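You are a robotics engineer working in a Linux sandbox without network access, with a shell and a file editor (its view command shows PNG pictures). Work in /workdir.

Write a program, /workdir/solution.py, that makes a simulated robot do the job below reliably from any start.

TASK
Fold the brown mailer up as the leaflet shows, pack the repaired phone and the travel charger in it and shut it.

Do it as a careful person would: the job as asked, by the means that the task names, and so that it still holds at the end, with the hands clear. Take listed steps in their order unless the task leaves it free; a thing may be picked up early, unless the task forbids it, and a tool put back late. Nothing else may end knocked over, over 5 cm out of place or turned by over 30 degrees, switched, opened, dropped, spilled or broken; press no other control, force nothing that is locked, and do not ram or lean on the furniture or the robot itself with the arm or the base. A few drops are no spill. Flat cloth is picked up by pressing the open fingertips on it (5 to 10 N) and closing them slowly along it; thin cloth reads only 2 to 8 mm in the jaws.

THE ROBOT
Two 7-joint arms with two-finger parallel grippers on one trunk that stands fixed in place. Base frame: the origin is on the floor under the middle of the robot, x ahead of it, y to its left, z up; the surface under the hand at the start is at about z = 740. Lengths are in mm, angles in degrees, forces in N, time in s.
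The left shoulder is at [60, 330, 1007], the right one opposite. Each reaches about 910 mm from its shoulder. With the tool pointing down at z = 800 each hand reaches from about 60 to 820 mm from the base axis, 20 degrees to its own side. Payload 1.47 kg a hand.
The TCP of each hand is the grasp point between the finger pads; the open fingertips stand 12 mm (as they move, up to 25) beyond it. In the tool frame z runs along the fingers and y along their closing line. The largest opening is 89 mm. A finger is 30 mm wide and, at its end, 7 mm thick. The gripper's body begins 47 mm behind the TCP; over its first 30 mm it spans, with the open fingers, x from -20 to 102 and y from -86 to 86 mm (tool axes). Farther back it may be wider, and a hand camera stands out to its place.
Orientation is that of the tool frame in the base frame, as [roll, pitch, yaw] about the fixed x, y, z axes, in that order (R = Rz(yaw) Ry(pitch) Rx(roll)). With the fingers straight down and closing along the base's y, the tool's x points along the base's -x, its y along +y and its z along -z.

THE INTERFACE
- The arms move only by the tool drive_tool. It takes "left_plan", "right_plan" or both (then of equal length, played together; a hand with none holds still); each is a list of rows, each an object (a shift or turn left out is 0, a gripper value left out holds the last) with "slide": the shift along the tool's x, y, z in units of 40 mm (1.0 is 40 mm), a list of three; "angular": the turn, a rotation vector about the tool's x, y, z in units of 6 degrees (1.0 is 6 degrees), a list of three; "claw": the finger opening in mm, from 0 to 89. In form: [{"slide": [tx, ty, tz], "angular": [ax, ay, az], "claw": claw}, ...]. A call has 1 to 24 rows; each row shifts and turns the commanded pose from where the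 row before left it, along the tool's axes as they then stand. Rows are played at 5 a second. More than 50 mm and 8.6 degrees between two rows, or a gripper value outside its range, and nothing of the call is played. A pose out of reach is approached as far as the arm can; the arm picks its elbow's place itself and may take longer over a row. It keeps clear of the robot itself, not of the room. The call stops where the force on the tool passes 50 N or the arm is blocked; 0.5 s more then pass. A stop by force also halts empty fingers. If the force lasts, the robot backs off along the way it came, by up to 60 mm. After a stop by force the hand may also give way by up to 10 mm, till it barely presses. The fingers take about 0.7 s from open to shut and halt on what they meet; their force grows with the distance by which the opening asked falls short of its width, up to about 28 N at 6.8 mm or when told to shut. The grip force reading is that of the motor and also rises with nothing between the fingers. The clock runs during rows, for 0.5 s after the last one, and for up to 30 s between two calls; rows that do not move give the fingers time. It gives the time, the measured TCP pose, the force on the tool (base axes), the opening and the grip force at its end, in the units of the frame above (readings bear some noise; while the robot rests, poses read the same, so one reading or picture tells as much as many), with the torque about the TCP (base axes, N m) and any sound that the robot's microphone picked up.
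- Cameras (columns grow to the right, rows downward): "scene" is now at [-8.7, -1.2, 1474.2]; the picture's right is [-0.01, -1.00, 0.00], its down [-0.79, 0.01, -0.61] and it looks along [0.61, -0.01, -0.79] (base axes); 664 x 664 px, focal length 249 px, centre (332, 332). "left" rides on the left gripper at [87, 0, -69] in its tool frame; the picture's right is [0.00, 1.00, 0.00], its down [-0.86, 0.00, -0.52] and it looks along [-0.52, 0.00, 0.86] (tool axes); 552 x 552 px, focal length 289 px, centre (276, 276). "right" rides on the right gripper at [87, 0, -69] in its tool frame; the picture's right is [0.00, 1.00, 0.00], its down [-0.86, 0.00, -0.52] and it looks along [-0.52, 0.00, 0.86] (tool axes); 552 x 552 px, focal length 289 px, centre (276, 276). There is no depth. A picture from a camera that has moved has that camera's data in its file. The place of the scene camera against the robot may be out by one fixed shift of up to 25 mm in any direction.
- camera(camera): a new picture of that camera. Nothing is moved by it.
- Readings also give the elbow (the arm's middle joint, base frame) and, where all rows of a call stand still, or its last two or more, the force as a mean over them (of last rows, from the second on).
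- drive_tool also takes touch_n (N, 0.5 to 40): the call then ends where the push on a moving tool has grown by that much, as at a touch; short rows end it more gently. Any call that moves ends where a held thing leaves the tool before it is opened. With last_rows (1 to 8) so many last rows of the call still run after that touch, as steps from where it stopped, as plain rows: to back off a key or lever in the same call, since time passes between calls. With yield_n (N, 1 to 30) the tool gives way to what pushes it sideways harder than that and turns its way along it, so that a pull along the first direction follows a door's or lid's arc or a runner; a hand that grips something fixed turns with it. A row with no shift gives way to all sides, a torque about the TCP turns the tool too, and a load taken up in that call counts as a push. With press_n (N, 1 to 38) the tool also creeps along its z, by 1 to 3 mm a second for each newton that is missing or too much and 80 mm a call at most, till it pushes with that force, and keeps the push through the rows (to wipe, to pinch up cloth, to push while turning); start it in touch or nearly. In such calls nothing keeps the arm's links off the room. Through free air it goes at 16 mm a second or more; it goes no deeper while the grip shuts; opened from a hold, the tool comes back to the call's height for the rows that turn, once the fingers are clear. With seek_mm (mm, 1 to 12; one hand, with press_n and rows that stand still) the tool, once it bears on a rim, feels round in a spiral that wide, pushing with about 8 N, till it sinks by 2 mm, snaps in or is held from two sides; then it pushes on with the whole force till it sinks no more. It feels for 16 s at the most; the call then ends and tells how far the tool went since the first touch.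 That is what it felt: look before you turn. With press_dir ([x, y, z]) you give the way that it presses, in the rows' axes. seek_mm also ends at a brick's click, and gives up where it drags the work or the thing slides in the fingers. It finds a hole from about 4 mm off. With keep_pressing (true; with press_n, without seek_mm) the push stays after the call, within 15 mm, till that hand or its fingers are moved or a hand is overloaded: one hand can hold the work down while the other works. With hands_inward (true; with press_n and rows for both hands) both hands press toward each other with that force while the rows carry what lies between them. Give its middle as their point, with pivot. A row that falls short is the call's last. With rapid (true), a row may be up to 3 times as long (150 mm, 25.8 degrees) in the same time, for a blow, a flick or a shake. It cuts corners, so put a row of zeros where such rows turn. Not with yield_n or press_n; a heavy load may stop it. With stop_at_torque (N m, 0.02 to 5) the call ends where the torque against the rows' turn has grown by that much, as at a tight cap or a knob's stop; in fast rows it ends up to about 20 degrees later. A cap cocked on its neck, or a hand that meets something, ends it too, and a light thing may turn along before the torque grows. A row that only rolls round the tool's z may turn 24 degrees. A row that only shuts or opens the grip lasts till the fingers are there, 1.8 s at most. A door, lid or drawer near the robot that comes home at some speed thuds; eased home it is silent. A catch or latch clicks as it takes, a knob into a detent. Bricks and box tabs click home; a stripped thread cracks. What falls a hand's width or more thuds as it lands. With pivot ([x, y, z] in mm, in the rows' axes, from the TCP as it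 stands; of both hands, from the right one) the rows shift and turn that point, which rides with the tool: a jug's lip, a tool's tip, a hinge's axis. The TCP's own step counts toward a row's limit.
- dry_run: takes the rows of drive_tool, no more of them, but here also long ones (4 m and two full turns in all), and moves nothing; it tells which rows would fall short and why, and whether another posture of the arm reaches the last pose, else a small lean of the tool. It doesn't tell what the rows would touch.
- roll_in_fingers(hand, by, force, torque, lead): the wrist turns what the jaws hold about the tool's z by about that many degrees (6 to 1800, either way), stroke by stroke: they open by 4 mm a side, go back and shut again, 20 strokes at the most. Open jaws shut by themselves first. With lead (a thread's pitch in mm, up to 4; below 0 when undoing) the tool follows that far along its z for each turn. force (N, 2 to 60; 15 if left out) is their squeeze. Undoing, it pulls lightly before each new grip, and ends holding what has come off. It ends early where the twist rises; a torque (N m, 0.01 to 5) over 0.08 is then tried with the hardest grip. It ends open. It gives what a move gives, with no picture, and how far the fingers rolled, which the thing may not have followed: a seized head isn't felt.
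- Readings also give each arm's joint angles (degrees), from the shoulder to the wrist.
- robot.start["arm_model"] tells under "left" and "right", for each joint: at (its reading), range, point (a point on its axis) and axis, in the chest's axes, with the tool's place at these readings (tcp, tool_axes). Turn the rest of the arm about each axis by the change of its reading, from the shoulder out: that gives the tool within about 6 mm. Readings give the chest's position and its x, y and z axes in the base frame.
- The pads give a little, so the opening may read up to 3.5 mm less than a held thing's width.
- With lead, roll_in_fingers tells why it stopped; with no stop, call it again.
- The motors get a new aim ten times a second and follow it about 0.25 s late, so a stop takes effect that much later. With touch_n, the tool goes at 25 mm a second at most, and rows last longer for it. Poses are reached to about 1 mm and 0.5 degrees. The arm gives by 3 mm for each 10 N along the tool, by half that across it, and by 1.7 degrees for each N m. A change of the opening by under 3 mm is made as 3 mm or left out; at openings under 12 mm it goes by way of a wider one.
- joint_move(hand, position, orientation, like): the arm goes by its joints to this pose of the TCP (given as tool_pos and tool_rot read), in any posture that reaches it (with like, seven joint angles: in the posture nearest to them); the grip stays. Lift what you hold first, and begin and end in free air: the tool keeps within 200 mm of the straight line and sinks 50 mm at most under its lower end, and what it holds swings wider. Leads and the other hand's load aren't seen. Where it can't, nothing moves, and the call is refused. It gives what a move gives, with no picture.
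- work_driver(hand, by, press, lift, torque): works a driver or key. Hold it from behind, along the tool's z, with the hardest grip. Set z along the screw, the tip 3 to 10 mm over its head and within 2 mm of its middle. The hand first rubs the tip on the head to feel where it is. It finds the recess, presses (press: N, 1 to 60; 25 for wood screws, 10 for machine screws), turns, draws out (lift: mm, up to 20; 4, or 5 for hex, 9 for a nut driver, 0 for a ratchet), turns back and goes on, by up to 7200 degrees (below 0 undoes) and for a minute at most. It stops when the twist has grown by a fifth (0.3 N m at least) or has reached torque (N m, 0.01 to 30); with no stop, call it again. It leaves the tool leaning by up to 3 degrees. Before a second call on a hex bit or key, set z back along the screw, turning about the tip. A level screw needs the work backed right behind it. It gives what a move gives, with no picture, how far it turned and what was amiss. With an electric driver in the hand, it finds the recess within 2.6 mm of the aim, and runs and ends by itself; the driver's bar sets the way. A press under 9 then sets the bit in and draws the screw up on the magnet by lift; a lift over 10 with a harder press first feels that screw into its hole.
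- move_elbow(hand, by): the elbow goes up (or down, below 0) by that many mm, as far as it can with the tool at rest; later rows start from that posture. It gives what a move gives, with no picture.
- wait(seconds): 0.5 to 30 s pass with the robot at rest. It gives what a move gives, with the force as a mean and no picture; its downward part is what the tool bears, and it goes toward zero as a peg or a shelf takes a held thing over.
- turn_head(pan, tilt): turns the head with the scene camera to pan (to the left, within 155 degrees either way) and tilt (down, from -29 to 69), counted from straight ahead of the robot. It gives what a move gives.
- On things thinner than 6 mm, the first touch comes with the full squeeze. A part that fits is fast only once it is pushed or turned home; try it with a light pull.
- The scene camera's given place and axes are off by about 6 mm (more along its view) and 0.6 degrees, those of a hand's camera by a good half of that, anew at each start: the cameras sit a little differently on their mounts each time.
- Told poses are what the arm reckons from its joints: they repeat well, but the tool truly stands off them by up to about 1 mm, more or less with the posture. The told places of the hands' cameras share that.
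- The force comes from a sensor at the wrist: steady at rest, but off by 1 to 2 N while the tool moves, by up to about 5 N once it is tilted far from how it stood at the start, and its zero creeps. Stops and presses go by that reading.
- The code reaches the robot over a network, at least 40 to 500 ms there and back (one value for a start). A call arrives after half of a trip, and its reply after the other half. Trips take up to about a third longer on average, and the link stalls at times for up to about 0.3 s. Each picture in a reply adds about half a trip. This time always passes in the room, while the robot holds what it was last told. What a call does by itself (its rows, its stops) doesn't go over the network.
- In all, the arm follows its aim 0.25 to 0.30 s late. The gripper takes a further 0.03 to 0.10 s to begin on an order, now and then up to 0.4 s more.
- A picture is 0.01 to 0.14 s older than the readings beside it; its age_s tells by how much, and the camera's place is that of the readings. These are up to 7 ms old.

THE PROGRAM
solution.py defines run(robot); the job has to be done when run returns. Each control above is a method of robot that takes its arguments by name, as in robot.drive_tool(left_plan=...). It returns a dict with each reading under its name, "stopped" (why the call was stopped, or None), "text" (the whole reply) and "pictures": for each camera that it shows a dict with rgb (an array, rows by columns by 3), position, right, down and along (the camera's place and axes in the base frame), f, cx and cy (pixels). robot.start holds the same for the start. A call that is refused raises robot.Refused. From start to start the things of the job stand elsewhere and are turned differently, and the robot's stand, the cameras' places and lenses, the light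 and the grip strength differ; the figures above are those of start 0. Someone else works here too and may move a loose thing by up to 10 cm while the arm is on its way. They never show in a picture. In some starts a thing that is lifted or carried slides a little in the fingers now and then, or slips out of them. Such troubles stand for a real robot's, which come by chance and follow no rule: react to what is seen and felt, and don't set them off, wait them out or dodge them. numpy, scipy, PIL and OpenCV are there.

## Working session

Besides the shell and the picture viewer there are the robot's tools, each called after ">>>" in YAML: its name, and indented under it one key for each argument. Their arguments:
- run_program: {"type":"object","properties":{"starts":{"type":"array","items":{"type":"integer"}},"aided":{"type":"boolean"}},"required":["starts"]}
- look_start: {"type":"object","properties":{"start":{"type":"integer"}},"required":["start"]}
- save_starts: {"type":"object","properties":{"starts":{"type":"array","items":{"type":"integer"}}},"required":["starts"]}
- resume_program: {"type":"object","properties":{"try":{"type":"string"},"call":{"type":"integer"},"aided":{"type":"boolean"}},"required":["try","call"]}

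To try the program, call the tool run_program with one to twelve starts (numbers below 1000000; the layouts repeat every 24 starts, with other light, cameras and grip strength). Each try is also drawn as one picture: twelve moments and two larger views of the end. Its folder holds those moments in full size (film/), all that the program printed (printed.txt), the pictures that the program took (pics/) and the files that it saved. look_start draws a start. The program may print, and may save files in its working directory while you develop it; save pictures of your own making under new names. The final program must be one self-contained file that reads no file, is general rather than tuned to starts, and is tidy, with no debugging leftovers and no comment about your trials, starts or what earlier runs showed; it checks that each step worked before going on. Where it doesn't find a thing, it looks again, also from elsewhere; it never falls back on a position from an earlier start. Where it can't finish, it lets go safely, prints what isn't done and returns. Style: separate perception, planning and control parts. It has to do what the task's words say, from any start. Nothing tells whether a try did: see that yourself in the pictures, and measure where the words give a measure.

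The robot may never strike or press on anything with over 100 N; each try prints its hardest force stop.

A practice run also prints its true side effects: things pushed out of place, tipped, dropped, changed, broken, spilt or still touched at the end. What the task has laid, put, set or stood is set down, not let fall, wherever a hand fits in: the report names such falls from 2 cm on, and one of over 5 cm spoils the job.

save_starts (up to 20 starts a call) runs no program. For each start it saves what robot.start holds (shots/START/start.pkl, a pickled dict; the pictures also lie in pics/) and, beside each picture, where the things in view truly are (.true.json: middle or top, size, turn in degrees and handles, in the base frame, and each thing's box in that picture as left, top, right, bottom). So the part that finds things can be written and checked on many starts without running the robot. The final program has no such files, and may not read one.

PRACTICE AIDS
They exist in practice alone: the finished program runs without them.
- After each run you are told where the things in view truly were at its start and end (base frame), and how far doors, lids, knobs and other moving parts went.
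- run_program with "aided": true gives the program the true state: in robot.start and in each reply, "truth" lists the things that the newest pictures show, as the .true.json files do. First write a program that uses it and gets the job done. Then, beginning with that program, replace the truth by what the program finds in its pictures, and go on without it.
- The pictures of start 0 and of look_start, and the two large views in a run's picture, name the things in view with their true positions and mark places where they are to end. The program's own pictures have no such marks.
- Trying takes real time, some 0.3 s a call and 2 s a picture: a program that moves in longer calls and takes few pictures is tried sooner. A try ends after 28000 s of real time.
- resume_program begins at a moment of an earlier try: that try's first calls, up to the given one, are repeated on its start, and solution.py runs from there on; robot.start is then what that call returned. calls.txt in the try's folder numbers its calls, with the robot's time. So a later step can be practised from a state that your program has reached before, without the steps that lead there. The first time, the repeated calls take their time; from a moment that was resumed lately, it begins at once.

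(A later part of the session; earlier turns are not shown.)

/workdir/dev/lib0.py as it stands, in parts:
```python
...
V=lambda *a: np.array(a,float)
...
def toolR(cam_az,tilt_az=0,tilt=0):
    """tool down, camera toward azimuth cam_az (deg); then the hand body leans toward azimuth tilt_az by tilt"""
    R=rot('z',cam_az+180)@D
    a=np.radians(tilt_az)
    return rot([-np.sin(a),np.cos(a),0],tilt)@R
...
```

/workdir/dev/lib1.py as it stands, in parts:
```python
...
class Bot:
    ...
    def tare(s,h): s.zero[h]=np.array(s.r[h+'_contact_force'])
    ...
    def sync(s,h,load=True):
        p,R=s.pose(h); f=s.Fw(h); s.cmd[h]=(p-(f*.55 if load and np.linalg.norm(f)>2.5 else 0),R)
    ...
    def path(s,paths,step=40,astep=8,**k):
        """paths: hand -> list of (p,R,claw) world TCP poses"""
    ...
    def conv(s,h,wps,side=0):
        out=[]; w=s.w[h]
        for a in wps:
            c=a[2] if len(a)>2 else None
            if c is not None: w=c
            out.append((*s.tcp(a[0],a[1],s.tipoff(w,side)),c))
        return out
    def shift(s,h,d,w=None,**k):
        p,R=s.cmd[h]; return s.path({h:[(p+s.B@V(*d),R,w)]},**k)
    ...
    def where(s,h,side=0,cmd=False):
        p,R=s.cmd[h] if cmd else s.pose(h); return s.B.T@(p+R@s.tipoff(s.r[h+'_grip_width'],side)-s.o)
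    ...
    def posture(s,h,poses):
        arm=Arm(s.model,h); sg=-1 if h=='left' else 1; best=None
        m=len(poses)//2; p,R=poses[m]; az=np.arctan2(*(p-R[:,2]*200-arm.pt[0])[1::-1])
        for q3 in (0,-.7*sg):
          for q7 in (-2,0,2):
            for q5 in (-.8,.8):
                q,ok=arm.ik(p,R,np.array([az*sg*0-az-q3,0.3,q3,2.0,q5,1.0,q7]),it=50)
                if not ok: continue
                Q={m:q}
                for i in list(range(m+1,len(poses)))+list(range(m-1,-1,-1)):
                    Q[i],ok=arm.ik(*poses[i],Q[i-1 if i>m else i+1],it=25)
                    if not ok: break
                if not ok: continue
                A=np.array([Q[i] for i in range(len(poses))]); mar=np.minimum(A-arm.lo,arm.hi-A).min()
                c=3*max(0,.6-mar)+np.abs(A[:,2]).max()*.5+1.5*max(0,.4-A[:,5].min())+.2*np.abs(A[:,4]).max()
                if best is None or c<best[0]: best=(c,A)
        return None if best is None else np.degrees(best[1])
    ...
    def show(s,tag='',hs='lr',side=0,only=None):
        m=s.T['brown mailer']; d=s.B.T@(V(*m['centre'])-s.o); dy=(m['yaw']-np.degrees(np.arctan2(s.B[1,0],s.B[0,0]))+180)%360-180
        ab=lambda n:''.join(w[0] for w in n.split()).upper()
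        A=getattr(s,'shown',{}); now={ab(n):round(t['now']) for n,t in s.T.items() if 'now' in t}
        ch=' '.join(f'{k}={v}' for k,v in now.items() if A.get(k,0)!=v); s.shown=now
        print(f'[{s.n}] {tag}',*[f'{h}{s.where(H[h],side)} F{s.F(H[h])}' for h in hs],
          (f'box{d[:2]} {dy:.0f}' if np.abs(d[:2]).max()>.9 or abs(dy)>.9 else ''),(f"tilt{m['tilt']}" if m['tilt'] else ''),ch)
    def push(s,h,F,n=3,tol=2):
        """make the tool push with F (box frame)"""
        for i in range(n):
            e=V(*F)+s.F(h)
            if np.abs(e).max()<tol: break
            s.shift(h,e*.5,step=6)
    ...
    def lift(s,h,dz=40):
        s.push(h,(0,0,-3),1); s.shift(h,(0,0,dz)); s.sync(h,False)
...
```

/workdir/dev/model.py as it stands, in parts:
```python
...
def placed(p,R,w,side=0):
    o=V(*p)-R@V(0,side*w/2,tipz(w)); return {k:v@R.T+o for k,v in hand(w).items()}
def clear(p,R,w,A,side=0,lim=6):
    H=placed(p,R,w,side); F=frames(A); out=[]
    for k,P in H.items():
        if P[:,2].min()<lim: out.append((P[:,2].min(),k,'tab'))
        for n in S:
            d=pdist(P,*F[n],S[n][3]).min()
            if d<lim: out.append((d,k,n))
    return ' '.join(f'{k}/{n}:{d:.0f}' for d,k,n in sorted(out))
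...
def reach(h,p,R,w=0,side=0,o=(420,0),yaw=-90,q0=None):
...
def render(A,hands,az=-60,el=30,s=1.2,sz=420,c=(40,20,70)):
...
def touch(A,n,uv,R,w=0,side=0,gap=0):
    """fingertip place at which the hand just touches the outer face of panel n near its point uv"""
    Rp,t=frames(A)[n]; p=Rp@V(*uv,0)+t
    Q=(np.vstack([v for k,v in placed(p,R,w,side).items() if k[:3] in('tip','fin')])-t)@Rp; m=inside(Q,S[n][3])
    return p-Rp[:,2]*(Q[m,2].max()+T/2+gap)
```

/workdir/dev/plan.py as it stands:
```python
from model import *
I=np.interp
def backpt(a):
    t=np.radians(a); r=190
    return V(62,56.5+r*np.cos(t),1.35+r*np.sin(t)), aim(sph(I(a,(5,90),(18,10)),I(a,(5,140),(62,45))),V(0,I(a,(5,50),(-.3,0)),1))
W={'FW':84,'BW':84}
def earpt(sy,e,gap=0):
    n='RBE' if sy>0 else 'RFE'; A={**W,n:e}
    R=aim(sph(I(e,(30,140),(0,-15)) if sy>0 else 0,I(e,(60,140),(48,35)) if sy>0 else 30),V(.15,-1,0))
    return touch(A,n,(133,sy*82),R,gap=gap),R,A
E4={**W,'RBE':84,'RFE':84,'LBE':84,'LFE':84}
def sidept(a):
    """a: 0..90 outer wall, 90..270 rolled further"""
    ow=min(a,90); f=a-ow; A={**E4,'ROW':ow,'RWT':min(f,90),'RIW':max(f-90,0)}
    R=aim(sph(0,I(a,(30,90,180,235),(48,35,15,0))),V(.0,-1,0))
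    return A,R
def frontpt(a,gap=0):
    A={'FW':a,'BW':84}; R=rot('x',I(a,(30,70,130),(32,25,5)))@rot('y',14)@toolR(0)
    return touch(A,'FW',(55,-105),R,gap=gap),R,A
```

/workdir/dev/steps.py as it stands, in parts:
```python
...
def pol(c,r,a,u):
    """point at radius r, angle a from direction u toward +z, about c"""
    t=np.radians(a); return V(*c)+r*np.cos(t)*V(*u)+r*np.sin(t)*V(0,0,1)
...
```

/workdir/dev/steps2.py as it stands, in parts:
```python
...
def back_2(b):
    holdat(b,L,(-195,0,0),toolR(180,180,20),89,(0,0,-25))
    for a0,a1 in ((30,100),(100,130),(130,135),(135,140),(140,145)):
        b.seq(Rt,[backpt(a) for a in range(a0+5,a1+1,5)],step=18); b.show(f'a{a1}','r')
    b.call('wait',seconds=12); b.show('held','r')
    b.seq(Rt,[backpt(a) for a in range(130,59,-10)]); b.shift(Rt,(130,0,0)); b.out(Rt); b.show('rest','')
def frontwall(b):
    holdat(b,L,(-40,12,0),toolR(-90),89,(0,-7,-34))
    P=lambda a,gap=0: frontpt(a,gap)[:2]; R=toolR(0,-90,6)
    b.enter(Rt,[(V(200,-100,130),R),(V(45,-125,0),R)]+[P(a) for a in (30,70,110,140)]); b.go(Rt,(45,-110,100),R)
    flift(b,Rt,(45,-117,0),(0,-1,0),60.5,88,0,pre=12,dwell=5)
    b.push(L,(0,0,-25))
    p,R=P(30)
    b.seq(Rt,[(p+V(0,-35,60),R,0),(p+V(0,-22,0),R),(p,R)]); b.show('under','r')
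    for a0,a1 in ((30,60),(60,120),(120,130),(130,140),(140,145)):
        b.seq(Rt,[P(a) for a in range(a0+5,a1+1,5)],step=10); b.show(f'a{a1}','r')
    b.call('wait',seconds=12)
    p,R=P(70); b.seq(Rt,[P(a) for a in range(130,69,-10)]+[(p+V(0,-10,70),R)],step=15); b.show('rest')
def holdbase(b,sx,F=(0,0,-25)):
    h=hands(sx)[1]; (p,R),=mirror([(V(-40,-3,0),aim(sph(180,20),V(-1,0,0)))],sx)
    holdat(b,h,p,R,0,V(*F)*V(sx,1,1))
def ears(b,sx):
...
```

>>> resume_program:
  try: "033_start9"
  call: 59
  aided: true

```text
start 9: the program ran to its end; ended at 195 s after 54 calls; force stops 0; side effects: mailer is still touched; picture: runs/034_start9/film.png
truly, at the start (base frame, mm): brown mailer middle [566.0, 38.0, 741.0], turned -69.0 degrees; repaired phone middle [728.0, -282.0, 748.0], turned 112.0 degrees; brown mailer inside top [569.0, 40.0, 743.0], turned -69.0 degrees; travel charger middle [763.0, -177.0, 750.0], turned -32.0 degrees; brown mailer left front ear middle [443.0, 120.0, 741.0], turned to -0.0 degrees (shut 90.0, open 0.0); brown mailer left wall top middle [508.0, 191.0, 741.0], turned to 0.0 degrees (shut 90.0, open 0.0); brown mailer left inner wall middle [496.0, 222.0, 741.0], turned to 0.0 degrees (shut 90.0, open 0.0); brown mailer left outer wall middle [520.0, 159.0, 741.0], turned to -0.0 degrees (shut 90.0, open 0.0); brown mailer front wall middle [485.0, 8.0, 741.0], turned to 0.0 degrees (shut 90.0, open 0.0); brown mailer left back ear middle [603.0, 181.0, 741.0], turned to 0.0 degrees (shut 90.0, open 0.0); brown mailer right front ear middle [528.0, -104.0, 741.0], turned to -0.0 degrees (shut 90.0, open 0.0); brown mailer back wall middle [647.0, 69.0, 741.0], turned to -0.0 degrees (shut 90.0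, open 0.0); brown mailer left lid wing middle [688.0, 202.0, 741.0], turned to 0.0 degrees (shut 90.0, open 0.0); brown mailer right inner wall middle [635.0, -145.0, 741.0], turned to 0.0 degrees (shut 90.0, open 0.0); brown mailer right wall top middle [624.0, -114.0, 741.0], turned to 0.0 degrees (shut 90.0, open 0.0); brown mailer lid middle [727.0, 100.0, 741.0], turned to -0.0 degrees (shut 90.0, open 0.0)
truly, at the end (base frame, mm): brown mailer middle [417.0, 1.0, 741.0], turned -89.0 degrees; repaired phone middle [728.0, -282.0, 748.0], turned 112.0 degrees; brown mailer inside top [421.0, 1.0, 743.0], turned -89.0 degrees; travel charger middle [763.0, -177.0, 750.0], turned -32.0 degrees; brown mailer back wall middle [479.0, 3.0, 772.0], turned to 78.6 degrees (shut 90.0, open 0.0); brown mailer left outer wall middle [414.0, 130.0, 742.0], turned to 0.0 degrees (shut 90.0, open 0.0); brown mailer left back ear middle [477.0, 122.0, 770.0], turned to -1.0 degrees (shut 90.0, open 0.0); brown mailer front wall middle [339.0, -1.0, 763.0], turned to 44.0 degrees (shut 90.0, open 0.0); brown mailer right front ear middle [342.0, -120.0, 762.0], turned to -0.0 degrees (shut 90.0, open 0.0); brown mailer left front ear middle [337.0, 119.0, 762.0], turned to 0.2 degrees (shut 90.0, open 0.0); brown mailer left wall top middle [413.0, 164.0, 742.0], turned to -0.0 degrees (shut 90.0, open 0.0); brown mailer lid middle [491.0, 3.0, 856.0], turned to 5.2 degrees (shut 90.0, open 0.0); brown mailer left lid wing middle [489.0, 112.0, 857.0], turned to 0.2 degrees (shut 90.0, open 0.0); brown mailer left inner wall middle [412.0, 197.0, 742.0], turned to 0.0 degrees (shut 90.0, open 0.0); brown mailer right back ear middle [482.0, -117.0, 770.0], turned to -1.0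 degrees (shut 90.0, open 0.0); brown mailer right outer wall middle [420.0, -128.0, 742.0], turned to 0.0 degrees (shut 90.0, open 0.0)
truly, parts that move: brown mailer left front ear turns from 90 (shut) to 0 (open) degrees: -0 at the start, -0 to 0.2 on the way, 0.2 at the end; brown mailer left wall top turns from 90 (shut) to 0 (open) degrees: 0 at the start, -0.2 to 0 on the way, -0 at the end; brown mailer left inner wall turns from 90 (shut) to 0 (open) degrees: 0 at the start, 0 to 0.2 on the way, 0 at the end; brown mailer left outer wall turns from 90 (shut) to 0 (open) degrees: -0 at the start, -0 to 2.4 on the way, 0 at the end; brown mailer front wall turns from 90 (shut) to 0 (open) degrees: 0 at the start, 0 to 86.2 on the way, 44 at the end; brown mailer left back ear turns from 90 (shut) to 0 (open) degrees: 0 at the start, -4.7 to 0.1 on the way, -1 at the end; brown mailer right front ear turns from 90 (shut) to 0 (open) degrees: -0 at the start, -0 to -0 on the way, -0 at the end; brown mailer back wall turns from 90 (shut) to 0 (open) degrees: -0 at the start, -0 to 104 on the way, 78.6 at the end
  q [  8. -16.  -2. 150.  27.  47.  77.] [ 10.   5.   3. 148.  43.  29.  65.] [ 11.  11.   5. 147.  49.  24.  60.]
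[16] hold l[-195.1    0.1    7. ] F[ 0.3 -1.2 26.8] box[-2. -2.] 0  FW=1 BW=52 TF=1 L=1
[17] a100 r[ 62.1  23.1 188.3] F[-0.1  1.6 -0.6]   BW=100 L=5
[18] a130 r[ 62.  -66.1 146.3] F[ 0.2  1.5 -0.4]   L=6
[19] a135 r[ 62.2 -77.  135.4] F[-0.1  1.9 -0.1]   
[20] a140 r[ 62.2 -88.5 123.8] F[-0.3  2.7  0.2]   L=11 LBE=-1
[21] a145 r[ 61.9 -98.6 110.5] F[-0.1  2.   0.5]   L=16 LBE=-3
[22] held r[ 62.  -98.8 110. ] F[-0.7  1.3  0.4]   LBE=-5
[25] rest   BW=80 L=5 LBE=-1 RBE=-1
CP 25
  q [  33.  -16.  -17.  148.   -6.   48. -159.] [  44.   18.   -6.  128.    3.   34. -144.] [  43.   22.   -5.  128.    4.   30. -145.]
[39] hold l[-40.1  12.4   2.5] F[-1.6  6.8 34. ] box[-0. -3.] 1  BW=79
  q [ -8. -44.  37. 162.  29.  54.  94.] [-39. -16. 105. 152. 114.  -2.  42.] [-76. -11. 117. 145.  48.  24.  87.]
[48] preload r[  45.9 -116.4    0.2] F[  1.2 -11.8   2.8]   FW=0
[49] lifted r[ 45.3 -60.   54.7] F[-0.7 -3.1  2. ] box[0. 1.] 0  FW=86
[50] off box[0. 1.] 0  FW=44
  SHORT right hand out of reach, approached as far as the arm can: row 4 (row 4: the arm would meet the robot's body; short by 10.0 mm and 4.0 degrees) [[11.9, -24.9, 45.4, 173.6, -27.1, -2.4, 171.5]]
```

```bash
cd /workdir/dev; python - <<'E'
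s=open('plan.py').read()
s=s.replace("R=rot('x',I(a,(30,70,130),(32,25,5)))@rot('y',14)@toolR(0)","R=rot('x',I(a,(35,70,110),(20,15,0)))@rot('y',5)@toolR(0)")
s=s.replace("aim(sph(I(a,(5,90),(18,10)),I(a,(5,140),(62,45))),V(0,I(a,(5,50),(-.3,0)),1))","aim(sph(8,I(a,(5,140),(60,45))),V(0,I(a,(5,50),(-.3,0)),1))")
s+='''
def post(h,wps,o,w=0,side=0):
    from lib1 import Bot
    b=Bot.__new__(Bot); b.model=M; b.o=V(*o,740); b.B=rot('z',-90); b.w={h:w}
    A=b.posture(h,[a[:2] for a in b.conv(h,[a[:2] for a in wps],side)])
    return None if A is None else f'min{A.min(0).round().astype(int)} max{A.max(0).round().astype(int)}'
'''
open('plan.py','w').write(s)
E
cat > t1.py <<'E'
from plan import *
for a in (32,38,45,70,90,120,140):
    p,R,A=frontpt(a); print(a,p,clear(p,R,0,A,lim=8))
for a in (8,15,25,40):
    p,R=backpt(a); print(a,clear(p,R,0,{'BW':max(a+8,20)},lim=14))
for x in (430,445,460,475):
    p,T=backpt(8); print(x,'back',post('right',[(p+V(50,5,80),T),(p+V(45,5,15),T)]+[backpt(a) for a in range(8,146,15)],(x,0)))
    p,R,_=frontpt(35); print(x,'front',post('right',[(V(200,-60,130),toolR(0)),(V(45,-100,0),toolR(0,-90,6)),(p+V(0,-25,0),R)]+[frontpt(a) for a in (35,70,110,140)],(x,0)))
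E
python t1.py
```

```text
32 [  55. -112.    4.] fin-/FW:-0 tip+/tab:1 tip-/tab:3
38 [  55.  -109.7   12.1] fin-/FW:-0
45 [  55.  -106.2   20.3] fin-/FW:-0
70 [ 55.  -87.6  41.6] fin-/FW:-0 tip-/FW:6
90 [ 55.  -69.5  49.9] fin-/FW:-0 tip-/FW:5
120 [ 55.  -38.9  47.2] tip-/FW:0 fin-/FW:2 tip+/FW:6
140 [ 55.  -23.5  37.5] tip-/FW:0 tip+/FW:4 fin-/FW:6
8 lnk-/RLW:2 lnk+/TF:9 fin+/TF:10 fin-/TF:11 body/RLW:12 lnk-/TF:13 tip-/tab:14
15 fin-/TF:-1 fin+/TF:-0 tip-/TF:6 tip+/TF:7 lnk-/RLW:8 fin-/L:10 lnk+/TF:12
25 fin-/TF:-1 fin+/TF:1 tip-/TF:6 tip+/TF:8 lnk+/TF:12 fin-/L:13
40 fin-/TF:-1 fin+/TF:6 tip-/TF:7 tip+/TF:12 lnk-/TF:12
430 back min[  -8  -13   12   72   52   51 -143] max[   4   60   19  155   70   74 -120]
430 front min[-76 -33  52 135  30   5  88] max[-31 -21 113 159  63  57 105]
445 back min[  -8  -10   12   66   51   51 -140] max[   4   63   18  152   69   76 -119]
445 front min[-87 -26  49 133  24  -1  92] max[-28 -15 124 162  36  54 126]
460 back min[  -7   -7   11   59   50   51 -138] max[   3   67   17  149   68   78 -118]
460 front min[-81 -35  60 129  31   9  86] max[-42 -28 114 155  71  57  97]
475 back min[   3   -5  -14   49   59   49 -138] max[  30   71   -7  147   68   87 -121]
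475 front min[-103  -21  112  128  -22   -1  100] max[-58  21 143 160  32  53 143]
```

```bash
cd /workdir/dev; sed -i 's/c=3\*max(0,.6-mar)+np.abs(A\[:,2\]).max()\*.5+1.5\*max(0,.4-A\[:,5\].min())+.2\*np.abs(A\[:,4\]).max()/c=3*max(0,.5-mar)+np.abs(A[:,2]).max()+.5*max(0,.3-A[:,5].min())+.3*np.abs(A[:,4]).max()/; s/for q3 in (0,-.7\*sg):/for q3 in (0,.4*sg,-.4*sg):/; s/for q5 in (-.8,.8):/for q5 in (-.5,.5):/; s/az\*sg\*0-az-q3/-az-q3/' lib1.py; python t1.py | tail -8
python - <<'E'
from plan import *
for x in (440,):
  for R in (toolR(0),toolR(0,-90,6),toolR(0,-90,20),toolR(180,-90,20),toolR(30,-90,20)):
    print(reach('right',V(50,-120,10),R,o=(x,0)),reach('right',V(50,-25,40),R,o=(x,0)))
E
```

```text
430 back min[   0  -13   -3   72   59   48 -146] max[  19   59    4  155   68   80 -121]
430 front min[-69 -41  58 133  37  21  83] max[-27 -33 105 157  83  61  95]
445 back min[   0  -10   -2   66   59   49 -143] max[  18   62    4  152   67   81 -121]
445 front min[-75 -38  59 131  35  16  84] max[-34 -31 109 156  79  59  96]
460 back min[  -1   -7   -1   59   58   49 -140] max[  17   66    4  149   66   82 -120]
460 front min[-80 -37  62 128  33  12  85] max[-40 -30 113 154  76  57  96]
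475 back min[  -1   -5   -2   50   58   50 -137] max[  18   71    2  147   65   84 -119]
475 front min[-83 -37  65 126  32  11  84] max[-46 -29 114 153  75  57  95]
[ 49   6  -2 147   0  27 137] [ 40  12  -1 132   1  36 128]
[ 46   5   2 151 -13  21 150] [ 43  10  -3 137  -7  29 135]
[ 52  21  18 133 125 -31  27] [ 41   7  -2 144 -43  18 169]
[ 47   4   1 153 -58  18  13] [ 38   7   2 144 -44  18 -10]
[ 51   4  -3 153 -58  17 163] [ 39   7   0 144 -43  18 140]
```

```bash
cd /workdir/dev; python - <<'E'
s=open('plan.py').read()
s=s.replace("R=rot('x',I(a,(35,70,110),(20,15,0)))@rot('y',5)@toolR(0)","R=rot('x',I(a,(35,70,110),(12,10,0)))@rot('y',5)@toolR(8)").replace("(55,-105)","(66,-105)")
open('plan.py','w').write(s)
s=open('steps2.py').read()
s=s.replace("(-40,12,0)","(-43,12,0)").replace("p,R=P(30)\n","p,R=P(36)\n").replace("p+V(0,-35,60),R,0),(p+V(0,-22,0),R)","p+V(0,-25,60),R,0),(p+V(0,-18,0),R)").replace("((30,60),(60,120),(120,130),(130,140),(140,145))","((35,60),(60,120),(120,130),(130,140))").replace("for a in (30,70,110,140)]","for a in (36,70,110,140)]").replace("[(V(200,-100,130),R)","[(V(200,-60,130),R)").replace("(135,140),(140,145)):\n        b.seq(Rt,[backpt","(135,140)):\n        b.seq(Rt,[backpt")
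open('steps2.py','w').write(s)
E
python t1.py | grep -v back
cat > ../solution.py <<'E'
import sys; sys.path.insert(0,'/workdir/dev')
from steps2 import *
def run(robot):
    b=Bot(robot,True); b.dbg=1
    frontwall(b); print('CP',b.n)
    b.out(Rt)
    holdbase(b,1); ears(b,1); print('CP',b.n)
    b.out(Rt); b.lift(L,5); b.shift(L,b.B.T@-b.cmd[L][1][:,2]*80); b.out(L)
    holdbase(b,-1); ears(b,-1); print('CP',b.n)
    b.cam('scene')
E
```

```text
32 [  66.  -116.    -2.4] tip+/tab:-5 tip-/tab:-3 fin-/FW:-0 fin+/tab:5 fin-/tab:8 lnk-/FW:8
38 [  66.  -113.3    7.4] fin-/FW:-0 tip+/tab:5 tip-/tab:7
45 [  66.  -109.2   17.2] fin-/FW:-1
70 [ 66.  -90.6  40.5] fin-/FW:-0 tip-/FW:7
90 [ 66.  -71.9  49.9] fin-/FW:0 tip-/FW:5
120 [ 66.  -40.3  48. ] tip-/FW:-0 fin-/FW:3 tip+/FW:6
140 [ 66.  -24.3  38.5] tip-/FW:0 tip+/FW:4 fin-/FW:7
8 lnk-/RLW:2 lnk+/TF:9 fin+/TF:10 fin-/TF:11 body/RLW:12 lnk-/TF:13 tip-/tab:14
15 fin-/TF:-1 fin+/TF:-0 tip-/TF:6 tip+/TF:7 lnk-/RLW:8 fin-/L:10 lnk+/TF:12
25 fin-/TF:-1 fin+/TF:1 tip-/TF:6 tip+/TF:8 lnk+/TF:12 fin-/L:13
40 fin-/TF:-1 fin+/TF:6 tip-/TF:7 tip+/TF:12 lnk-/TF:12
430 front min[ 13 -21  10 139 -39   8 109] max[ 28   8  20 162   6  51 165]
445 front min[ 12 -18  10 136 -38   8 109] max[ 29  10  20 160   5  50 162]
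460 front min[ 12 -15   9 134 -37   8 108] max[ 30  12  18 158   4  50 159]
475 front min[ 20 -12   0 131 -32   8 110] max[ 40  14   9 157   5  50 153]
```

>>> resume_program:
  try: "034_start9"
  call: 84
  aided: true

```text
start 9: the program ran to its end; ended at 360 s after 99 calls; force stops 0; side effects: mailer is still touched; picture: runs/035_start9/film.png
truly, at the start (base frame, mm): brown mailer middle [566.0, 38.0, 741.0], turned -69.0 degrees; repaired phone middle [728.0, -282.0, 748.0], turned 112.0 degrees; brown mailer inside top [569.0, 40.0, 743.0], turned -69.0 degrees; travel charger middle [763.0, -177.0, 750.0], turned -32.0 degrees; brown mailer left front ear middle [443.0, 120.0, 741.0], turned to -0.0 degrees (shut 90.0, open 0.0); brown mailer left wall top middle [508.0, 191.0, 741.0], turned to 0.0 degrees (shut 90.0, open 0.0); brown mailer left inner wall middle [496.0, 222.0, 741.0], turned to 0.0 degrees (shut 90.0, open 0.0); brown mailer left outer wall middle [520.0, 159.0, 741.0], turned to -0.0 degrees (shut 90.0, open 0.0); brown mailer front wall middle [485.0, 8.0, 741.0], turned to 0.0 degrees (shut 90.0, open 0.0); brown mailer left back ear middle [603.0, 181.0, 741.0], turned to 0.0 degrees (shut 90.0, open 0.0); brown mailer right front ear middle [528.0, -104.0, 741.0], turned to -0.0 degrees (shut 90.0, open 0.0); brown mailer back wall middle [647.0, 69.0, 741.0], turned to -0.0 degrees (shut 90.0, open 0.0); brown mailer left lid wing middle [688.0, 202.0, 741.0], turned to 0.0 degrees (shut 90.0, open 0.0); brown mailer right inner wall middle [635.0, -145.0, 741.0], turned to 0.0 degrees (shut 90.0, open 0.0); brown mailer right wall top middle [624.0, -114.0, 741.0], turned to 0.0 degrees (shut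 90.0, open 0.0); brown mailer lid middle [727.0, 100.0, 741.0], turned to -0.0 degrees (shut 90.0, open 0.0)
truly, at the end (base frame, mm): brown mailer middle [410.0, 8.0, 741.0], turned -88.0 degrees; repaired phone middle [728.0, -282.0, 748.0], turned 112.0 degrees; brown mailer inside top [414.0, 8.0, 743.0], turned -88.0 degrees; travel charger middle [763.0, -177.0, 750.0], turned -32.0 degrees; brown mailer right back ear middle [453.0, -91.0, 776.0], turned to 78.5 degrees (shut 90.0, open 0.0); brown mailer back wall middle [475.0, 9.0, 771.0], turned to 74.4 degrees (shut 90.0, open 0.0); brown mailer right outer wall middle [414.0, -121.0, 742.0], turned to 0.0 degrees (shut 90.0, open 0.0); brown mailer front wall middle [323.0, 5.0, 742.0], turned to 0.0 degrees (shut 90.0, open 0.0); brown mailer right front ear middle [328.0, -114.0, 742.0], turned to 0.0 degrees (shut 90.0, open 0.0); brown mailer right wall top middle [414.0, -155.0, 742.0], turned to -0.1 degrees (shut 90.0, open 0.0); brown mailer left inner wall middle [405.0, 204.0, 742.0], turned to 0.0 degrees (shut 90.0, open 0.0); brown mailer lid middle [493.0, 10.0, 854.0], turned to 4.8 degrees (shut 90.0, open 0.0); brown mailer left wall top middle [406.0, 171.0, 742.0], turned to -0.0 degrees (shut 90.0, open 0.0); brown mailer right lid wing middle [496.0, -100.0, 855.0], turned to 0.1 degrees (shut 90.0, open 0.0); brown mailer left outer wall middle [407.0, 137.0, 742.0], turned to 0.0 degrees (shut 90.0, open 0.0); brown mailer left lid wing middle [490.0, 119.0, 855.0], turned to 0.2 degrees (shut 90.0, open 0.0)
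truly, parts that move: brown mailer left front ear turns from 90 (shut) to 0 (open) degrees: -0 at the start, -0 to 0.2 on the way, 0.2 at the end; brown mailer left wall top turns from 90 (shut) to 0 (open) degrees: 0 at the start, -0.2 to 0 on the way, -0 at the end; brown mailer left inner wall turns from 90 (shut) to 0 (open) degrees: 0 at the start, 0 to 0.2 on the way, 0 at the end; brown mailer left outer wall turns from 90 (shut) to 0 (open) degrees: -0 at the start, -0 to 0.5 on the way, 0 at the end; brown mailer front wall turns from 90 (shut) to 0 (open) degrees: 0 at the start, 0 to 0.6 on the way, 0 at the end; brown mailer left back ear turns from 90 (shut) to 0 (open) degrees: 0 at the start, -4.7 to 132.8 on the way, 78.3 at the end; brown mailer right front ear turns from 90 (shut) to 0 (open) degrees: -0 at the start, -0 to -0 on the way, 0 at the end; brown mailer back wall turns from 90 (shut) to 0 (open) degrees: -0 at the start, -0 to 100.1 on the way, 74.4 at the end
.  129.   -1.   34. -142.] [  36.   22.    2.  129.   -1.   29. -142.]
[16] hold l[-43.   12.5   2.6] F[-1.5  5.1 34.8] box[-0. -2.] 1  LBE=-1 BW=79 RBE=-1 FW=1 L=5 TF=1
  q [ 18. -27.   7. 157.   1.  45. 112.] [ 32.  -5.  14. 158.  -8.  16. 133.] [ 31.   7.   6. 141.   7.  30. 112.]
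[25] preload r[  46.  -116.     0.7] F[ -1.5 -10.6   1.4] box[0. 1.] 0  FW=0
[26] lifted r[ 45.1 -58.3  56.5] F[-0.4 -0.2  0. ] box[0. 1.] 0  
[27] off box[0. 1.] 0  
[30] under r[  66.4 -115.1    4.3] F[-0.6 -0.8  0.9] box[-1.  0.] 0  
[31] a60 r[  66.4 -100.3   32.6] F[-0.3  0.   0. ] box[-1.  0.] 0  
[32] a120 r[ 66.3 -40.5  47.5] F[-0.4  0.   0.3] box[-1.  0.] 0  
[33] a130 r[ 66.3 -32.5  44.1] F[-0.3  0.1  0. ] box[-1.  0.] 0  
[34] a140 r[ 66.  -24.4  38.4] F[-0.4  0.   0.1] box[-1.  0.] 0  
[36] rest l[-44.9  14.6   2.2] F[-1.6  0.3 26.5] r[  65.9 -101.3  111.1] F[-0.3  0.  -0.1] box[-1.  0.] 0  
CP 36
  q [ 18. -20. -13. 152.  21.  48.  82.] [ 30.  10.   5. 141.  43.  23.  87.] [ 30.  16.   7. 139.  48.  19.  83.]
[51] hold l[-39.9  -2.6   7.4] F[ 0.3 -2.  25.1] box[-4.1 -3.9] 0  BW=78
  q [  0.  -3. -13. 143.  51.  66. 128.] [ 22.  10.   7. 142.  85.  24. 124.] [ 23.   6.   7. 146.  66.  28. 142.]
[56] e90 r[101.5  20.4  30.4] F[ 1.2  0.1 -0.2]   BW=86 RBE=89
[57] e130 r[81.2 21.4 31.2] F[ 1.  -0.6  0.7]   BW=81 RBE=126
[58] e140 r[75.1 23.1 31. ] F[ 1.1 -0.6  0.3]   BW=78 RBE=134
[59] held r[75.3 23.3 31.3] F[ 0.9 -0.9  0.6]   BW=77 RBE=133
[60] rest   BW=75 RBE=78
[62] e90 r[102.5 -21.   30.6] F[ 0.3 -0.5  0.3]   
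[63] e130 r[ 80.9 -20.3  30.2] F[-0.  -0.7  0.1]   
[64] e140 r[ 76.  -22.8  30.5] F[ 0.3 -0.5  0.2]   
[65] held r[ 76.3 -22.6  30.6] F[ 0.2 -0.5  0.1]   
[66] rest   
CP 66
  q [ 16. -18. -10. 150.  23.  48.  80.] [ 28.  10.   7. 141.  41.  23.  87.] [ 28.  16.   9. 139.  46.  19.  83.]
[83] hold r[40.1 -2.6  7.3] F[ 0.8 -1.1 27.2] box[-3.1 -3.9] 1  
  q [ -0.  -8. -15. 147.  50.  65. 128.] [ 22.   8.   6. 145.  89.  23. 123.] [ 23.   4.   7. 149.  69.  26. 141.]
[88] e90 l[-101.3   20.7   30.5] F[-0.5  0.8 -0.3]   LBE=88 BW=86
[89] e130 l[-81.5  20.8  31. ] F[-0.9  0.   0.3]   LBE=124 BW=80
[90] e140 l[-75.1  23.3  31.3] F[-0.6  0.   0.3]   LBE=133 BW=77
[91] held l[-75.2  23.3  31.4] F[-0.6  0.1  0.3]   LBE=132
[92] rest   LBE=78 BW=74
[94] e90 l[-103.2  -21.3   30.4] F[0.5 0.5 0.4]   
[95] e130 l[-81.5 -21.6  30.2] F[ 0.3  0.7 -0.1]   
[96] e140 l[-76.1 -23.6  30.3] F[0.1 0.8 0.4]   
[97] held l[-76.3 -23.4  30.3] F[0.3 0.7 0.4]   
[98] rest   
CP 98
```

```bash
cd /workdir; head -12 runs/035_start9/printed.txt | cut -c1-200; sed -n 100,112p runs/035_start9/calls.txt
cat > solution.py <<'E'
import sys; sys.path.insert(0,'/workdir/dev')
from steps2 import *
def run(robot):
    b=Bot(robot,True); b.show('st',side=0); print(b.r['right_tool_rot'],b.r['right_grip_width'],b.r['right_joint angles'],b.r['right_ft_torque'])
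    b.cam('right')
    for i in range(8):
        b.shift(Rt,(0,0,1)); b.show('up','r'); print(b.r['right_grip_width'],b.r['right_ft_torque'],b.ang('front wall'))
    b.cam('right')
E
```

```text
  q [  24.  -15.   -8.  148.   -3.   48. -161.] [  36.   18.    2.  129.   -1.   34. -142.] [  36.   22.    2.  129.   -1.   29. -142.]
[16] hold l[-43.   12.5   2.6] F[-1.5  5.1 34.8] box[-0. -2.] 1  LBE=-1 BW=79 RBE=-1 FW=1 L=5 TF=1
  q [ 18. -27.   7. 157.   1.  45. 112.] [ 32.  -5.  14. 158.  -8.  16. 133.] [ 31.   7.   6. 141.   7.  30. 112.]
[25] preload r[  46.  -116.     0.7] F[ -1.5 -10.6   1.4] box[0. 1.] 0  FW=0
[26] lifted r[ 45.1 -58.3  56.5] F[-0.4 -0.2  0. ] box[0. 1.] 0  
[27] off box[0. 1.] 0  
[30] under r[  66.4 -115.1    4.3] F[-0.6 -0.8  0.9] box[-1.  0.] 0  
[31] a60 r[  66.4 -100.3   32.6] F[-0.3  0.   0. ] box[-1.  0.] 0  
[32] a120 r[ 66.3 -40.5  47.5] F[-0.4  0.   0.3] box[-1.  0.] 0  
[33] a130 r[ 66.3 -32.5  44.1] F[-0.3  0.1  0. ] box[-1.  0.] 0  
[34] a140 r[ 66.  -24.4  38.4] F[-0.4  0.   0.1] box[-1.  0.] 0  
[36] rest l[-44.9  14.6   2.2] F[-1.6  0.3 26.5] r[  65.9 -101.3  111.1] F[-0.3  0.  -0.1] box[-1.  0.] 0  
100 169.1 s drive_tool
101 175.7 s joint_move
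102 178.1 s drive_tool
103 179.1 s drive_tool
104 179.8 s drive_tool
105 181.8 s drive_tool
106 182.8 s drive_tool
107 183.8 s drive_tool
108 184.6 s drive_tool
109 185.4 s drive_tool
110 190.1 s drive_tool
111 191.1 s drive_tool
112 191.9 s drive_tool
```

>>> resume_program:
  try: "035_start9"
  call: 109
  aided: true

```text
start 9: the program ran to its end; ended at 193 s after 12 calls; force stops 0; side effects: mailer is still touched; mailer front is still touched; picture: runs/036_start9/film.png
truly, at the start (base frame, mm): brown mailer middle [566.0, 38.0, 741.0], turned -69.0 degrees; repaired phone middle [728.0, -282.0, 748.0], turned 112.0 degrees; brown mailer inside top [569.0, 40.0, 743.0], turned -69.0 degrees; travel charger middle [763.0, -177.0, 750.0], turned -32.0 degrees; brown mailer left front ear middle [443.0, 120.0, 741.0], turned to -0.0 degrees (shut 90.0, open 0.0); brown mailer left wall top middle [508.0, 191.0, 741.0], turned to 0.0 degrees (shut 90.0, open 0.0); brown mailer left inner wall middle [496.0, 222.0, 741.0], turned to 0.0 degrees (shut 90.0, open 0.0); brown mailer left outer wall middle [520.0, 159.0, 741.0], turned to -0.0 degrees (shut 90.0, open 0.0); brown mailer front wall middle [485.0, 8.0, 741.0], turned to 0.0 degrees (shut 90.0, open 0.0); brown mailer left back ear middle [603.0, 181.0, 741.0], turned to 0.0 degrees (shut 90.0, open 0.0); brown mailer right front ear middle [528.0, -104.0, 741.0], turned to -0.0 degrees (shut 90.0, open 0.0); brown mailer back wall middle [647.0, 69.0, 741.0], turned to -0.0 degrees (shut 90.0, open 0.0); brown mailer left lid wing middle [688.0, 202.0, 741.0], turned to 0.0 degrees (shut 90.0, open 0.0); brown mailer right inner wall middle [635.0, -145.0, 741.0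], turned to 0.0 degrees (shut 90.0, open 0.0); brown mailer right wall top middle [624.0, -114.0, 741.0], turned to 0.0 degrees (shut 90.0, open 0.0); brown mailer lid middle [727.0, 100.0, 741.0], turned to -0.0 degrees (shut 90.0, open 0.0)
truly, at the end (base frame, mm): brown mailer middle [419.0, 1.0, 741.0], turned -89.0 degrees; repaired phone middle [728.0, -282.0, 748.0], turned 112.0 degrees; brown mailer inside top [423.0, 1.0, 743.0], turned -89.0 degrees; travel charger middle [763.0, -177.0, 750.0], turned -32.0 degrees; brown mailer front wall middle [333.0, -1.0, 745.0], turned to 7.5 degrees (shut 90.0, open 0.0); brown mailer back wall middle [481.0, 3.0, 772.0], turned to 79.2 degrees (shut 90.0, open 0.0); brown mailer right front ear middle [336.0, -120.0, 745.0], turned to -0.0 degrees (shut 90.0, open 0.0); brown mailer left outer wall middle [416.0, 130.0, 742.0], turned to 0.0 degrees (shut 90.0, open 0.0); brown mailer left back ear middle [479.0, 122.0, 770.0], turned to -1.0 degrees (shut 90.0, open 0.0); brown mailer left wall top middle [416.0, 164.0, 742.0], turned to -0.0 degrees (shut 90.0, open 0.0); brown mailer lid middle [492.0, 3.0, 856.0], turned to 5.3 degrees (shut 90.0, open 0.0); brown mailer left front ear middle [331.0, 119.0, 745.0], turned to 0.2 degrees (shut 90.0, open 0.0); brown mailer right outer wall middle [422.0, -128.0, 742.0], turned to 0.0 degrees (shut 90.0, open 0.0); brown mailer right wall top middle [423.0, -162.0, 742.0], turned to -0.0 degrees (shut 90.0, open 0.0); brown mailer left inner wall middle [415.0, 197.0, 742.0], turned to 0.0 degrees (shut 90.0, open 0.0); brown mailer right back ear middle [484.0, -117.0, 770.0], turned to -1.0 degrees (shut 90.0, open 0.0)
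truly, parts that move: brown mailer left front ear turns from 90 (shut) to 0 (open) degrees: -0 at the start, -0 to 0.2 on the way, 0.2 at the end; brown mailer left wall top turns from 90 (shut) to 0 (open) degrees: 0 at the start, -0.2 to 0 on the way, -0 at the end; brown mailer left inner wall turns from 90 (shut) to 0 (open) degrees: 0 at the start, 0 to 0.2 on the way, 0 at the end; brown mailer left outer wall turns from 90 (shut) to 0 (open) degrees: -0 at the start, -0 to -0 on the way, 0 at the end; brown mailer front wall turns from 90 (shut) to 0 (open) degrees: 0 at the start, 0 to 7.5 on the way, 7.5 at the end; brown mailer left back ear turns from 90 (shut) to 0 (open) degrees: 0 at the start, -1 to 0 on the way, -1 at the end; brown mailer right front ear turns from 90 (shut) to 0 (open) degrees: -0 at the start, -0 to -0 on the way, -0 at the end; brown mailer back wall turns from 90 (shut) to 0 (open) degrees: -0 at the start, -0 to 80.5 on the way, 79.2 at the end
[2] st l[-43.4  14.4   2.7] F[-2.   5.1 34.5] r[ 46.1 -90.9   2.8] F[  0.2 -10.4   1.6]   BW=79 LBE=-1 L=5
[-174.8, 0.0, -88.8] 52.4 [18.5, 8.9, 26.9, 148.2, -21.2, 21.4, 153.5] [-0.04, 0.21, -0.04]
[4] up r[ 46.2 -90.9   3.1] F[ -0.6 -10.   -0.4]   FW=1 RBE=-1
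52.4 [-0.05, 0.16, -0.05] 0.8
[5] up r[ 46.2 -90.6   4.6] F[-0.5 -9.8 -0.5]   FW=2
52.4 [-0.03, 0.16, -0.05] 2.1
[6] up r[ 46.3 -90.5   4.9] F[-0.6 -9.7 -0.7]   
52.4 [0.0, 0.15, -0.05] 2.4
[7] up r[ 46.4 -90.3   6.5] F[-0.8 -9.8 -0.9]   FW=4
52.4 [0.03, 0.15, -0.05] 3.8
[8] up r[ 46.5 -90.4   6.9] F[-1.3 -8.9 -1. ]   
52.1 [-0.07, 0.11, -0.05] 4.3
[9] up r[ 46.9 -90.3   8.7] F[-0.8 -8.6 -1.4]   FW=6
52.1 [0.0, 0.07, -0.02] 5.9
[10] up r[ 46.9 -90.3   9. ] F[-0.9 -8.3 -1.5]   
52.1 [-0.02, 0.07, -0.02] 6.2
[11] up r[ 46.7 -89.8  10.4] F[-0.9 -8.1 -1.6]   FW=8
51.7 [-0.04, 0.05, 0.0] 7.5
```

```bash
cd /workdir; cat > solution.py <<'E'
import sys; sys.path.insert(0,'/workdir/dev')
from steps2 import *
def run(robot):
    b=Bot(robot,True); h=Rt; u=V(0,-1,0); R=toolR(0,-90,6); sd=1 if R[:,1]@u>0 else -1
    b.w[h]=50
    for k,(fz,step,amax) in enumerate([(None,7,13),(1.5,7,13),(1.5,7,13),(1.5,14,13),(5,7,13),(5,14,13),(0.5,7,13),(5,7,88)]):
        if fz is not None:
            e=V(45,-117,0)
            b.seq(h,[(e+u*12+V(0,0,14),R),(e+u*8+V(0,0,6),R)],sd); b.sync(h,False); b.tare(h)
            b.go(h,e+u*7+V(0,0,-5),R,None,sd,touch_n=2,step=2)
            b.shift(h,-u*9+V(0,0,-.5),step=5)
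            b.push(h,-u*12+V(0,0,-fz),6,1.0)
        b.show(f'pre {fz} {step}',h[0],sd)
        p=b.where(h,sd,True); r=60.5-6.6; c=p-u*r; n=int(np.ceil(r*np.radians(amax)/step))
        b.seq(h,[(pol(c,r,a,u),R) for a in np.linspace(0,amax,n+1)[1:]],sd); b.show('  lifted',h[0],sd); print('   ',b.ang('front wall'),b.r['right_grip_width'])
        b.seq(h,[(pol(c,r+22,amax,u),R)],sd)
E
```

```text
(no output)
```

>>> resume_program:
  try: "035_start9"
  call: 109
  aided: true

```text
start 9: the program ran to its end; ended at 255 s after 68 calls; force stops 0; side effects: mailer is still touched; picture: runs/037_start9/film.png
truly, at the start (base frame, mm): brown mailer middle [566.0, 38.0, 741.0], turned -69.0 degrees; repaired phone middle [728.0, -282.0, 748.0], turned 112.0 degrees; brown mailer inside top [569.0, 40.0, 743.0], turned -69.0 degrees; travel charger middle [763.0, -177.0, 750.0], turned -32.0 degrees; brown mailer left front ear middle [443.0, 120.0, 741.0], turned to -0.0 degrees (shut 90.0, open 0.0); brown mailer left wall top middle [508.0, 191.0, 741.0], turned to 0.0 degrees (shut 90.0, open 0.0); brown mailer left inner wall middle [496.0, 222.0, 741.0], turned to 0.0 degrees (shut 90.0, open 0.0); brown mailer left outer wall middle [520.0, 159.0, 741.0], turned to -0.0 degrees (shut 90.0, open 0.0); brown mailer front wall middle [485.0, 8.0, 741.0], turned to 0.0 degrees (shut 90.0, open 0.0); brown mailer left back ear middle [603.0, 181.0, 741.0], turned to 0.0 degrees (shut 90.0, open 0.0); brown mailer right front ear middle [528.0, -104.0, 741.0], turned to -0.0 degrees (shut 90.0, open 0.0); brown mailer back wall middle [647.0, 69.0, 741.0], turned to -0.0 degrees (shut 90.0, open 0.0); brown mailer left lid wing middle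 [688.0, 202.0, 741.0], turned to 0.0 degrees (shut 90.0, open 0.0); brown mailer right inner wall middle [635.0, -145.0, 741.0], turned to 0.0 degrees (shut 90.0, open 0.0); brown mailer right wall top middle [624.0, -114.0, 741.0], turned to 0.0 degrees (shut 90.0, open 0.0); brown mailer lid middle [727.0, 100.0, 741.0], turned to -0.0 degrees (shut 90.0, open 0.0)
truly, at the end (base frame, mm): brown mailer middle [421.0, 0.0, 741.0], turned -88.0 degrees; brown mailer inside top [425.0, 1.0, 743.0], turned -88.0 degrees; travel charger middle [763.0, -177.0, 750.0], turned -32.0 degrees; brown mailer back wall middle [483.0, 3.0, 772.0], turned to 79.1 degrees (shut 90.0, open 0.0); brown mailer left outer wall middle [415.0, 129.0, 742.0], turned to 0.0 degrees (shut 90.0, open 0.0); brown mailer left back ear middle [478.0, 123.0, 770.0], turned to -1.0 degrees (shut 90.0, open 0.0); brown mailer front wall middle [342.0, -3.0, 762.0], turned to 42.2 degrees (shut 90.0, open 0.0); brown mailer right front ear middle [348.0, -123.0, 761.0], turned to 0.0 degrees (shut 90.0, open 0.0); brown mailer left front ear middle [338.0, 117.0, 761.0], turned to 0.2 degrees (shut 90.0, open 0.0); brown mailer left wall top middle [414.0, 163.0, 742.0], turned to -0.0 degrees (shut 90.0, open 0.0); brown mailer lid middle [494.0, 3.0, 856.0], turned to 5.2 degrees (shut 90.0, open 0.0); brown mailer right lid wing middle [499.0, -106.0, 857.0], turned to 0.1 degrees (shut 90.0, open 0.0); brown mailer right outer wall middle [426.0, -128.0, 742.0], turned to 0.0 degrees (shut 90.0, open 0.0); brown mailer right back ear middle [488.0, -117.0, 770.0], turned to -1.0 degrees (shut 90.0, open 0.0); brown mailer left inner wall middle [413.0, 196.0, 742.0], turned to 0.0 degrees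 (shut 90.0, open 0.0); brown mailer tuck flap middle [502.0, 4.0, 937.0], turned to 1.4 degrees (shut 90.0, open 0.0)
truly, parts that move: brown mailer left front ear turns from 90 (shut) to 0 (open) degrees: -0 at the start, -0 to 0.2 on the way, 0.2 at the end; brown mailer left wall top turns from 90 (shut) to 0 (open) degrees: 0 at the start, 0 to 0 on the way, -0 at the end; brown mailer left inner wall turns from 90 (shut) to 0 (open) degrees: 0 at the start, 0 to 0 on the way, 0 at the end; brown mailer left outer wall turns from 90 (shut) to 0 (open) degrees: -0 at the start, -0 to -0 on the way, 0 at the end; brown mailer front wall turns from 90 (shut) to 0 (open) degrees: 0 at the start, 0 to 89.5 on the way, 42.2 at the end; brown mailer left back ear turns from 90 (shut) to 0 (open) degrees: 0 at the start, -1 to 0 on the way, -1 at the end; brown mailer right front ear turns from 90 (shut) to 0 (open) degrees: -0 at the start, -0 to -0 on the way, 0 at the end; brown mailer back wall turns from 90 (shut) to 0 (open) degrees: -0 at the start, -0 to 79.2 on the way, 79.1 at the end
[2] pre None 7 r[  46.2 -117.     0.4] F[  0.2 -10.4   1.6]   BW=79 LBE=-1 L=5
[3]   lifted r[  46.5 -115.5   12. ] F[-1.  -8.1 -2. ]   FW=12
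    11.5 51.7
[10] pre 1.5 7 r[  44.8 -116.6    0.5] F[ -0.  -11.8   2.3]   FW=0
[11]   lifted r[  45.1 -115.1   12. ] F[-0.8 -8.  -1.6]   FW=11
    10.6 52.1
[18] pre 1.5 7 r[  45.4 -116.2    0.7] F[ -0.1 -11.4   1.5]   FW=0
[19]   lifted r[  45.4 -114.4   13.1] F[-2.3 -8.1 -1.5]   FW=12
    11.9 52.1
[28] pre 1.5 14 r[  45.3 -115.8    0.6] F[ -0.3 -11.7   1.3]   FW=0
[29]   lifted r[  45.7 -114.    11.8] F[-1.  -9.5 -1.5] box[0. 1.] 1  FW=11
    10.8 52.4
[39] pre 5 7 r[  45.5 -115.4    0.6] F[ -0.4 -11.8   3.7] box[0. 1.] 1  FW=0
[40]   lifted r[  45.7 -114.    10.7] F[-2.2 -9.3 -1.9] box[0. 1.] 1  FW=10
    9.8 52.4
[48] pre 5 14 r[  45.4 -115.     0.5] F[ -0.7 -12.1   4.1] box[0. 1.] 1  FW=0
[49]   lifted r[  46.2 -113.7   10.6] F[-2.2 -8.6 -1.7] box[0. 1.] 1  FW=10
    9.5 52.4
[57] pre 0.5 7 r[  46.  -114.5    0.5] F[ -0.8 -12.3   0.2] box[0. 1.] 1  FW=0
[58]   lifted r[  46.4 -113.2   11.8] F[ -1.5 -10.   -1.6] box[0. 1.] 1  FW=11
    10.6 52.1
[66] pre 5 7 r[  44.6 -114.4    0.6] F[ -0.9 -12.    4.6] box[0. 1.] 1  FW=0
[67]   lifted r[ 44.6 -55.9  59.6] F[ 0.6 -3.4  8.7] box[1. 2.] 1  FW=90 TF=1
    89.5 50.7
```

```bash
cd /workdir/dev; cat >> plan.py <<'E'
def rollpt(a):
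    """a: 0..90 outer wall, 90..270 rolled further; returns the inner finger's pad edge"""
    ow=min(a,90); f=a-ow; A={**E4,'ROW':ow,'RWT':min(f,90),'RIW':max(f-90,0)}
    R=aim(sph(0,I(a,(25,90,180,230),(45,32,18,0))),V(0,-1,0)); sd=1 if R[0,1]<0 else -1
    w=I(a,(110,170,215,250),(0,36,34,30))
    d=I(a,(20,90,150,180,215,240),(46,34,30,26,30,42))
    return touch(A,'RIW',(166.1+d,0),R,w,sd),R,w,A,sd
E
cat > t1.py <<'E'
from plan import *
ims=[]
for a in (8,12,20,30,45,60,75,90,110,130,150,165,180,195,210,225,240):
    p,R,w,A,sd=rollpt(a); print(a,round(w),p,clear(p,R,w,A,sd,lim=6),reach('right',p,R,w,sd))
    if a in (20,90,150,180,210,240): ims.append(render({**A,'FW':0,'RFE':0},[placed(p,R,w,sd)],az=-90,el=0,c=(130,0,90),s=1.2,sz=270))
cv2.imwrite('a.png',np.hstack(ims))
E
python t1.py
```

```text
8 0 [214.8   0.   -9.8] tip-/tab:-14 fin-/tab:-11 tip+/tab:-10 lnk-/tab:-2 fin+/tab:-2 fin+/RIW:-1 [ -5  18   1 142  67  49 116]
12 0 [214.8   0.    0.6] tip-/tab:-4 fin+/RIW:-1 fin-/tab:-1 tip+/tab:1 [ -5  16   0 143  66  50 117]
20 0 [212.7   0.   19.7] fin+/RIW:0 [ -5  13   0 144  64  51 120]
30 0 [204.8   0.   41. ] fin+/RIW:-0 [ -3   8   0 145  63  51 125]
45 0 [186.8   0.   67.8] fin+/RIW:0 [  2   2  -1 147  60  50 134]
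60 0 [162.8   0.   87.6] fin+/RIW:-0 tip+/RIW:5 [  8  -3  -1 147  57  47 143]
75 0 [134.8   0.   99.6] fin+/RIW:0 tip+/RIW:2 [ 15  -5  -1 146  54  43 151]
90 0 [105.2   0.  103.1] tip+/RIW:0 fin+/RIW:0 tip-/RIW:6 [ 21  -4  -1 145  51  40 159]
110 0 [ 90.1   0.  101.4] tip+/RIW:0 fin+/RIW:4 tip-/RIW:4 [ 24  -4   0 144  47  37 166]
130 12 [76.9  0.  94.1] tip+/RIW:0 [ 27  -2   0 143  44  34 171]
150 24 [67.5  0.  82.6] tip+/RIW:0 tip-/RIW:4 tip-/RWT:5 [ 119  -11  -91  144   22   27 -172]
165 33 [65.   0.  72.7] tip-/ROW:-1 tip-/RWT:-1 tip+/RIW:-0 tip-/RIW:4 tip-/RBE:4 tip-/RFE:4 None
180 36 [65.5  0.  63.7] tip-/RBE:-1 tip-/RFE:-1 tip-/ROW:-0 tip+/RIW:0 tip-/RWT:3 fin-/ROW:3 fin-/RWT:3 None
195 35 [64.4  0.  56.5] tip-/ROW:-1 tip-/RBE:-1 tip-/RFE:-1 tip+/RIW:0 fin-/ROW:1 fin-/RWT:2 tip-/RWT:2 fin-/RBE:4 fin-/RFE:4 [  32    5   -1  141   23   29 -168]
210 34 [54.3  0.  67.9] tip-/RWT:-1 tip-/RIW:-0 tip-/ROW:2 [  31    5    2  137   10   34 -155]
225 33 [45.7  0.  59. ] tip-/RIW:0 tip-/RWT:5 fin-/RWT:5 fin-/RIW:5 [  33    8    4  133    2   37 -145]
240 31 [41.  0. 43.] fin-/RIW:-0 tip-/RIW:0 fin-/RWT:5 [  34   11    3  132   -1   37 -142]
```

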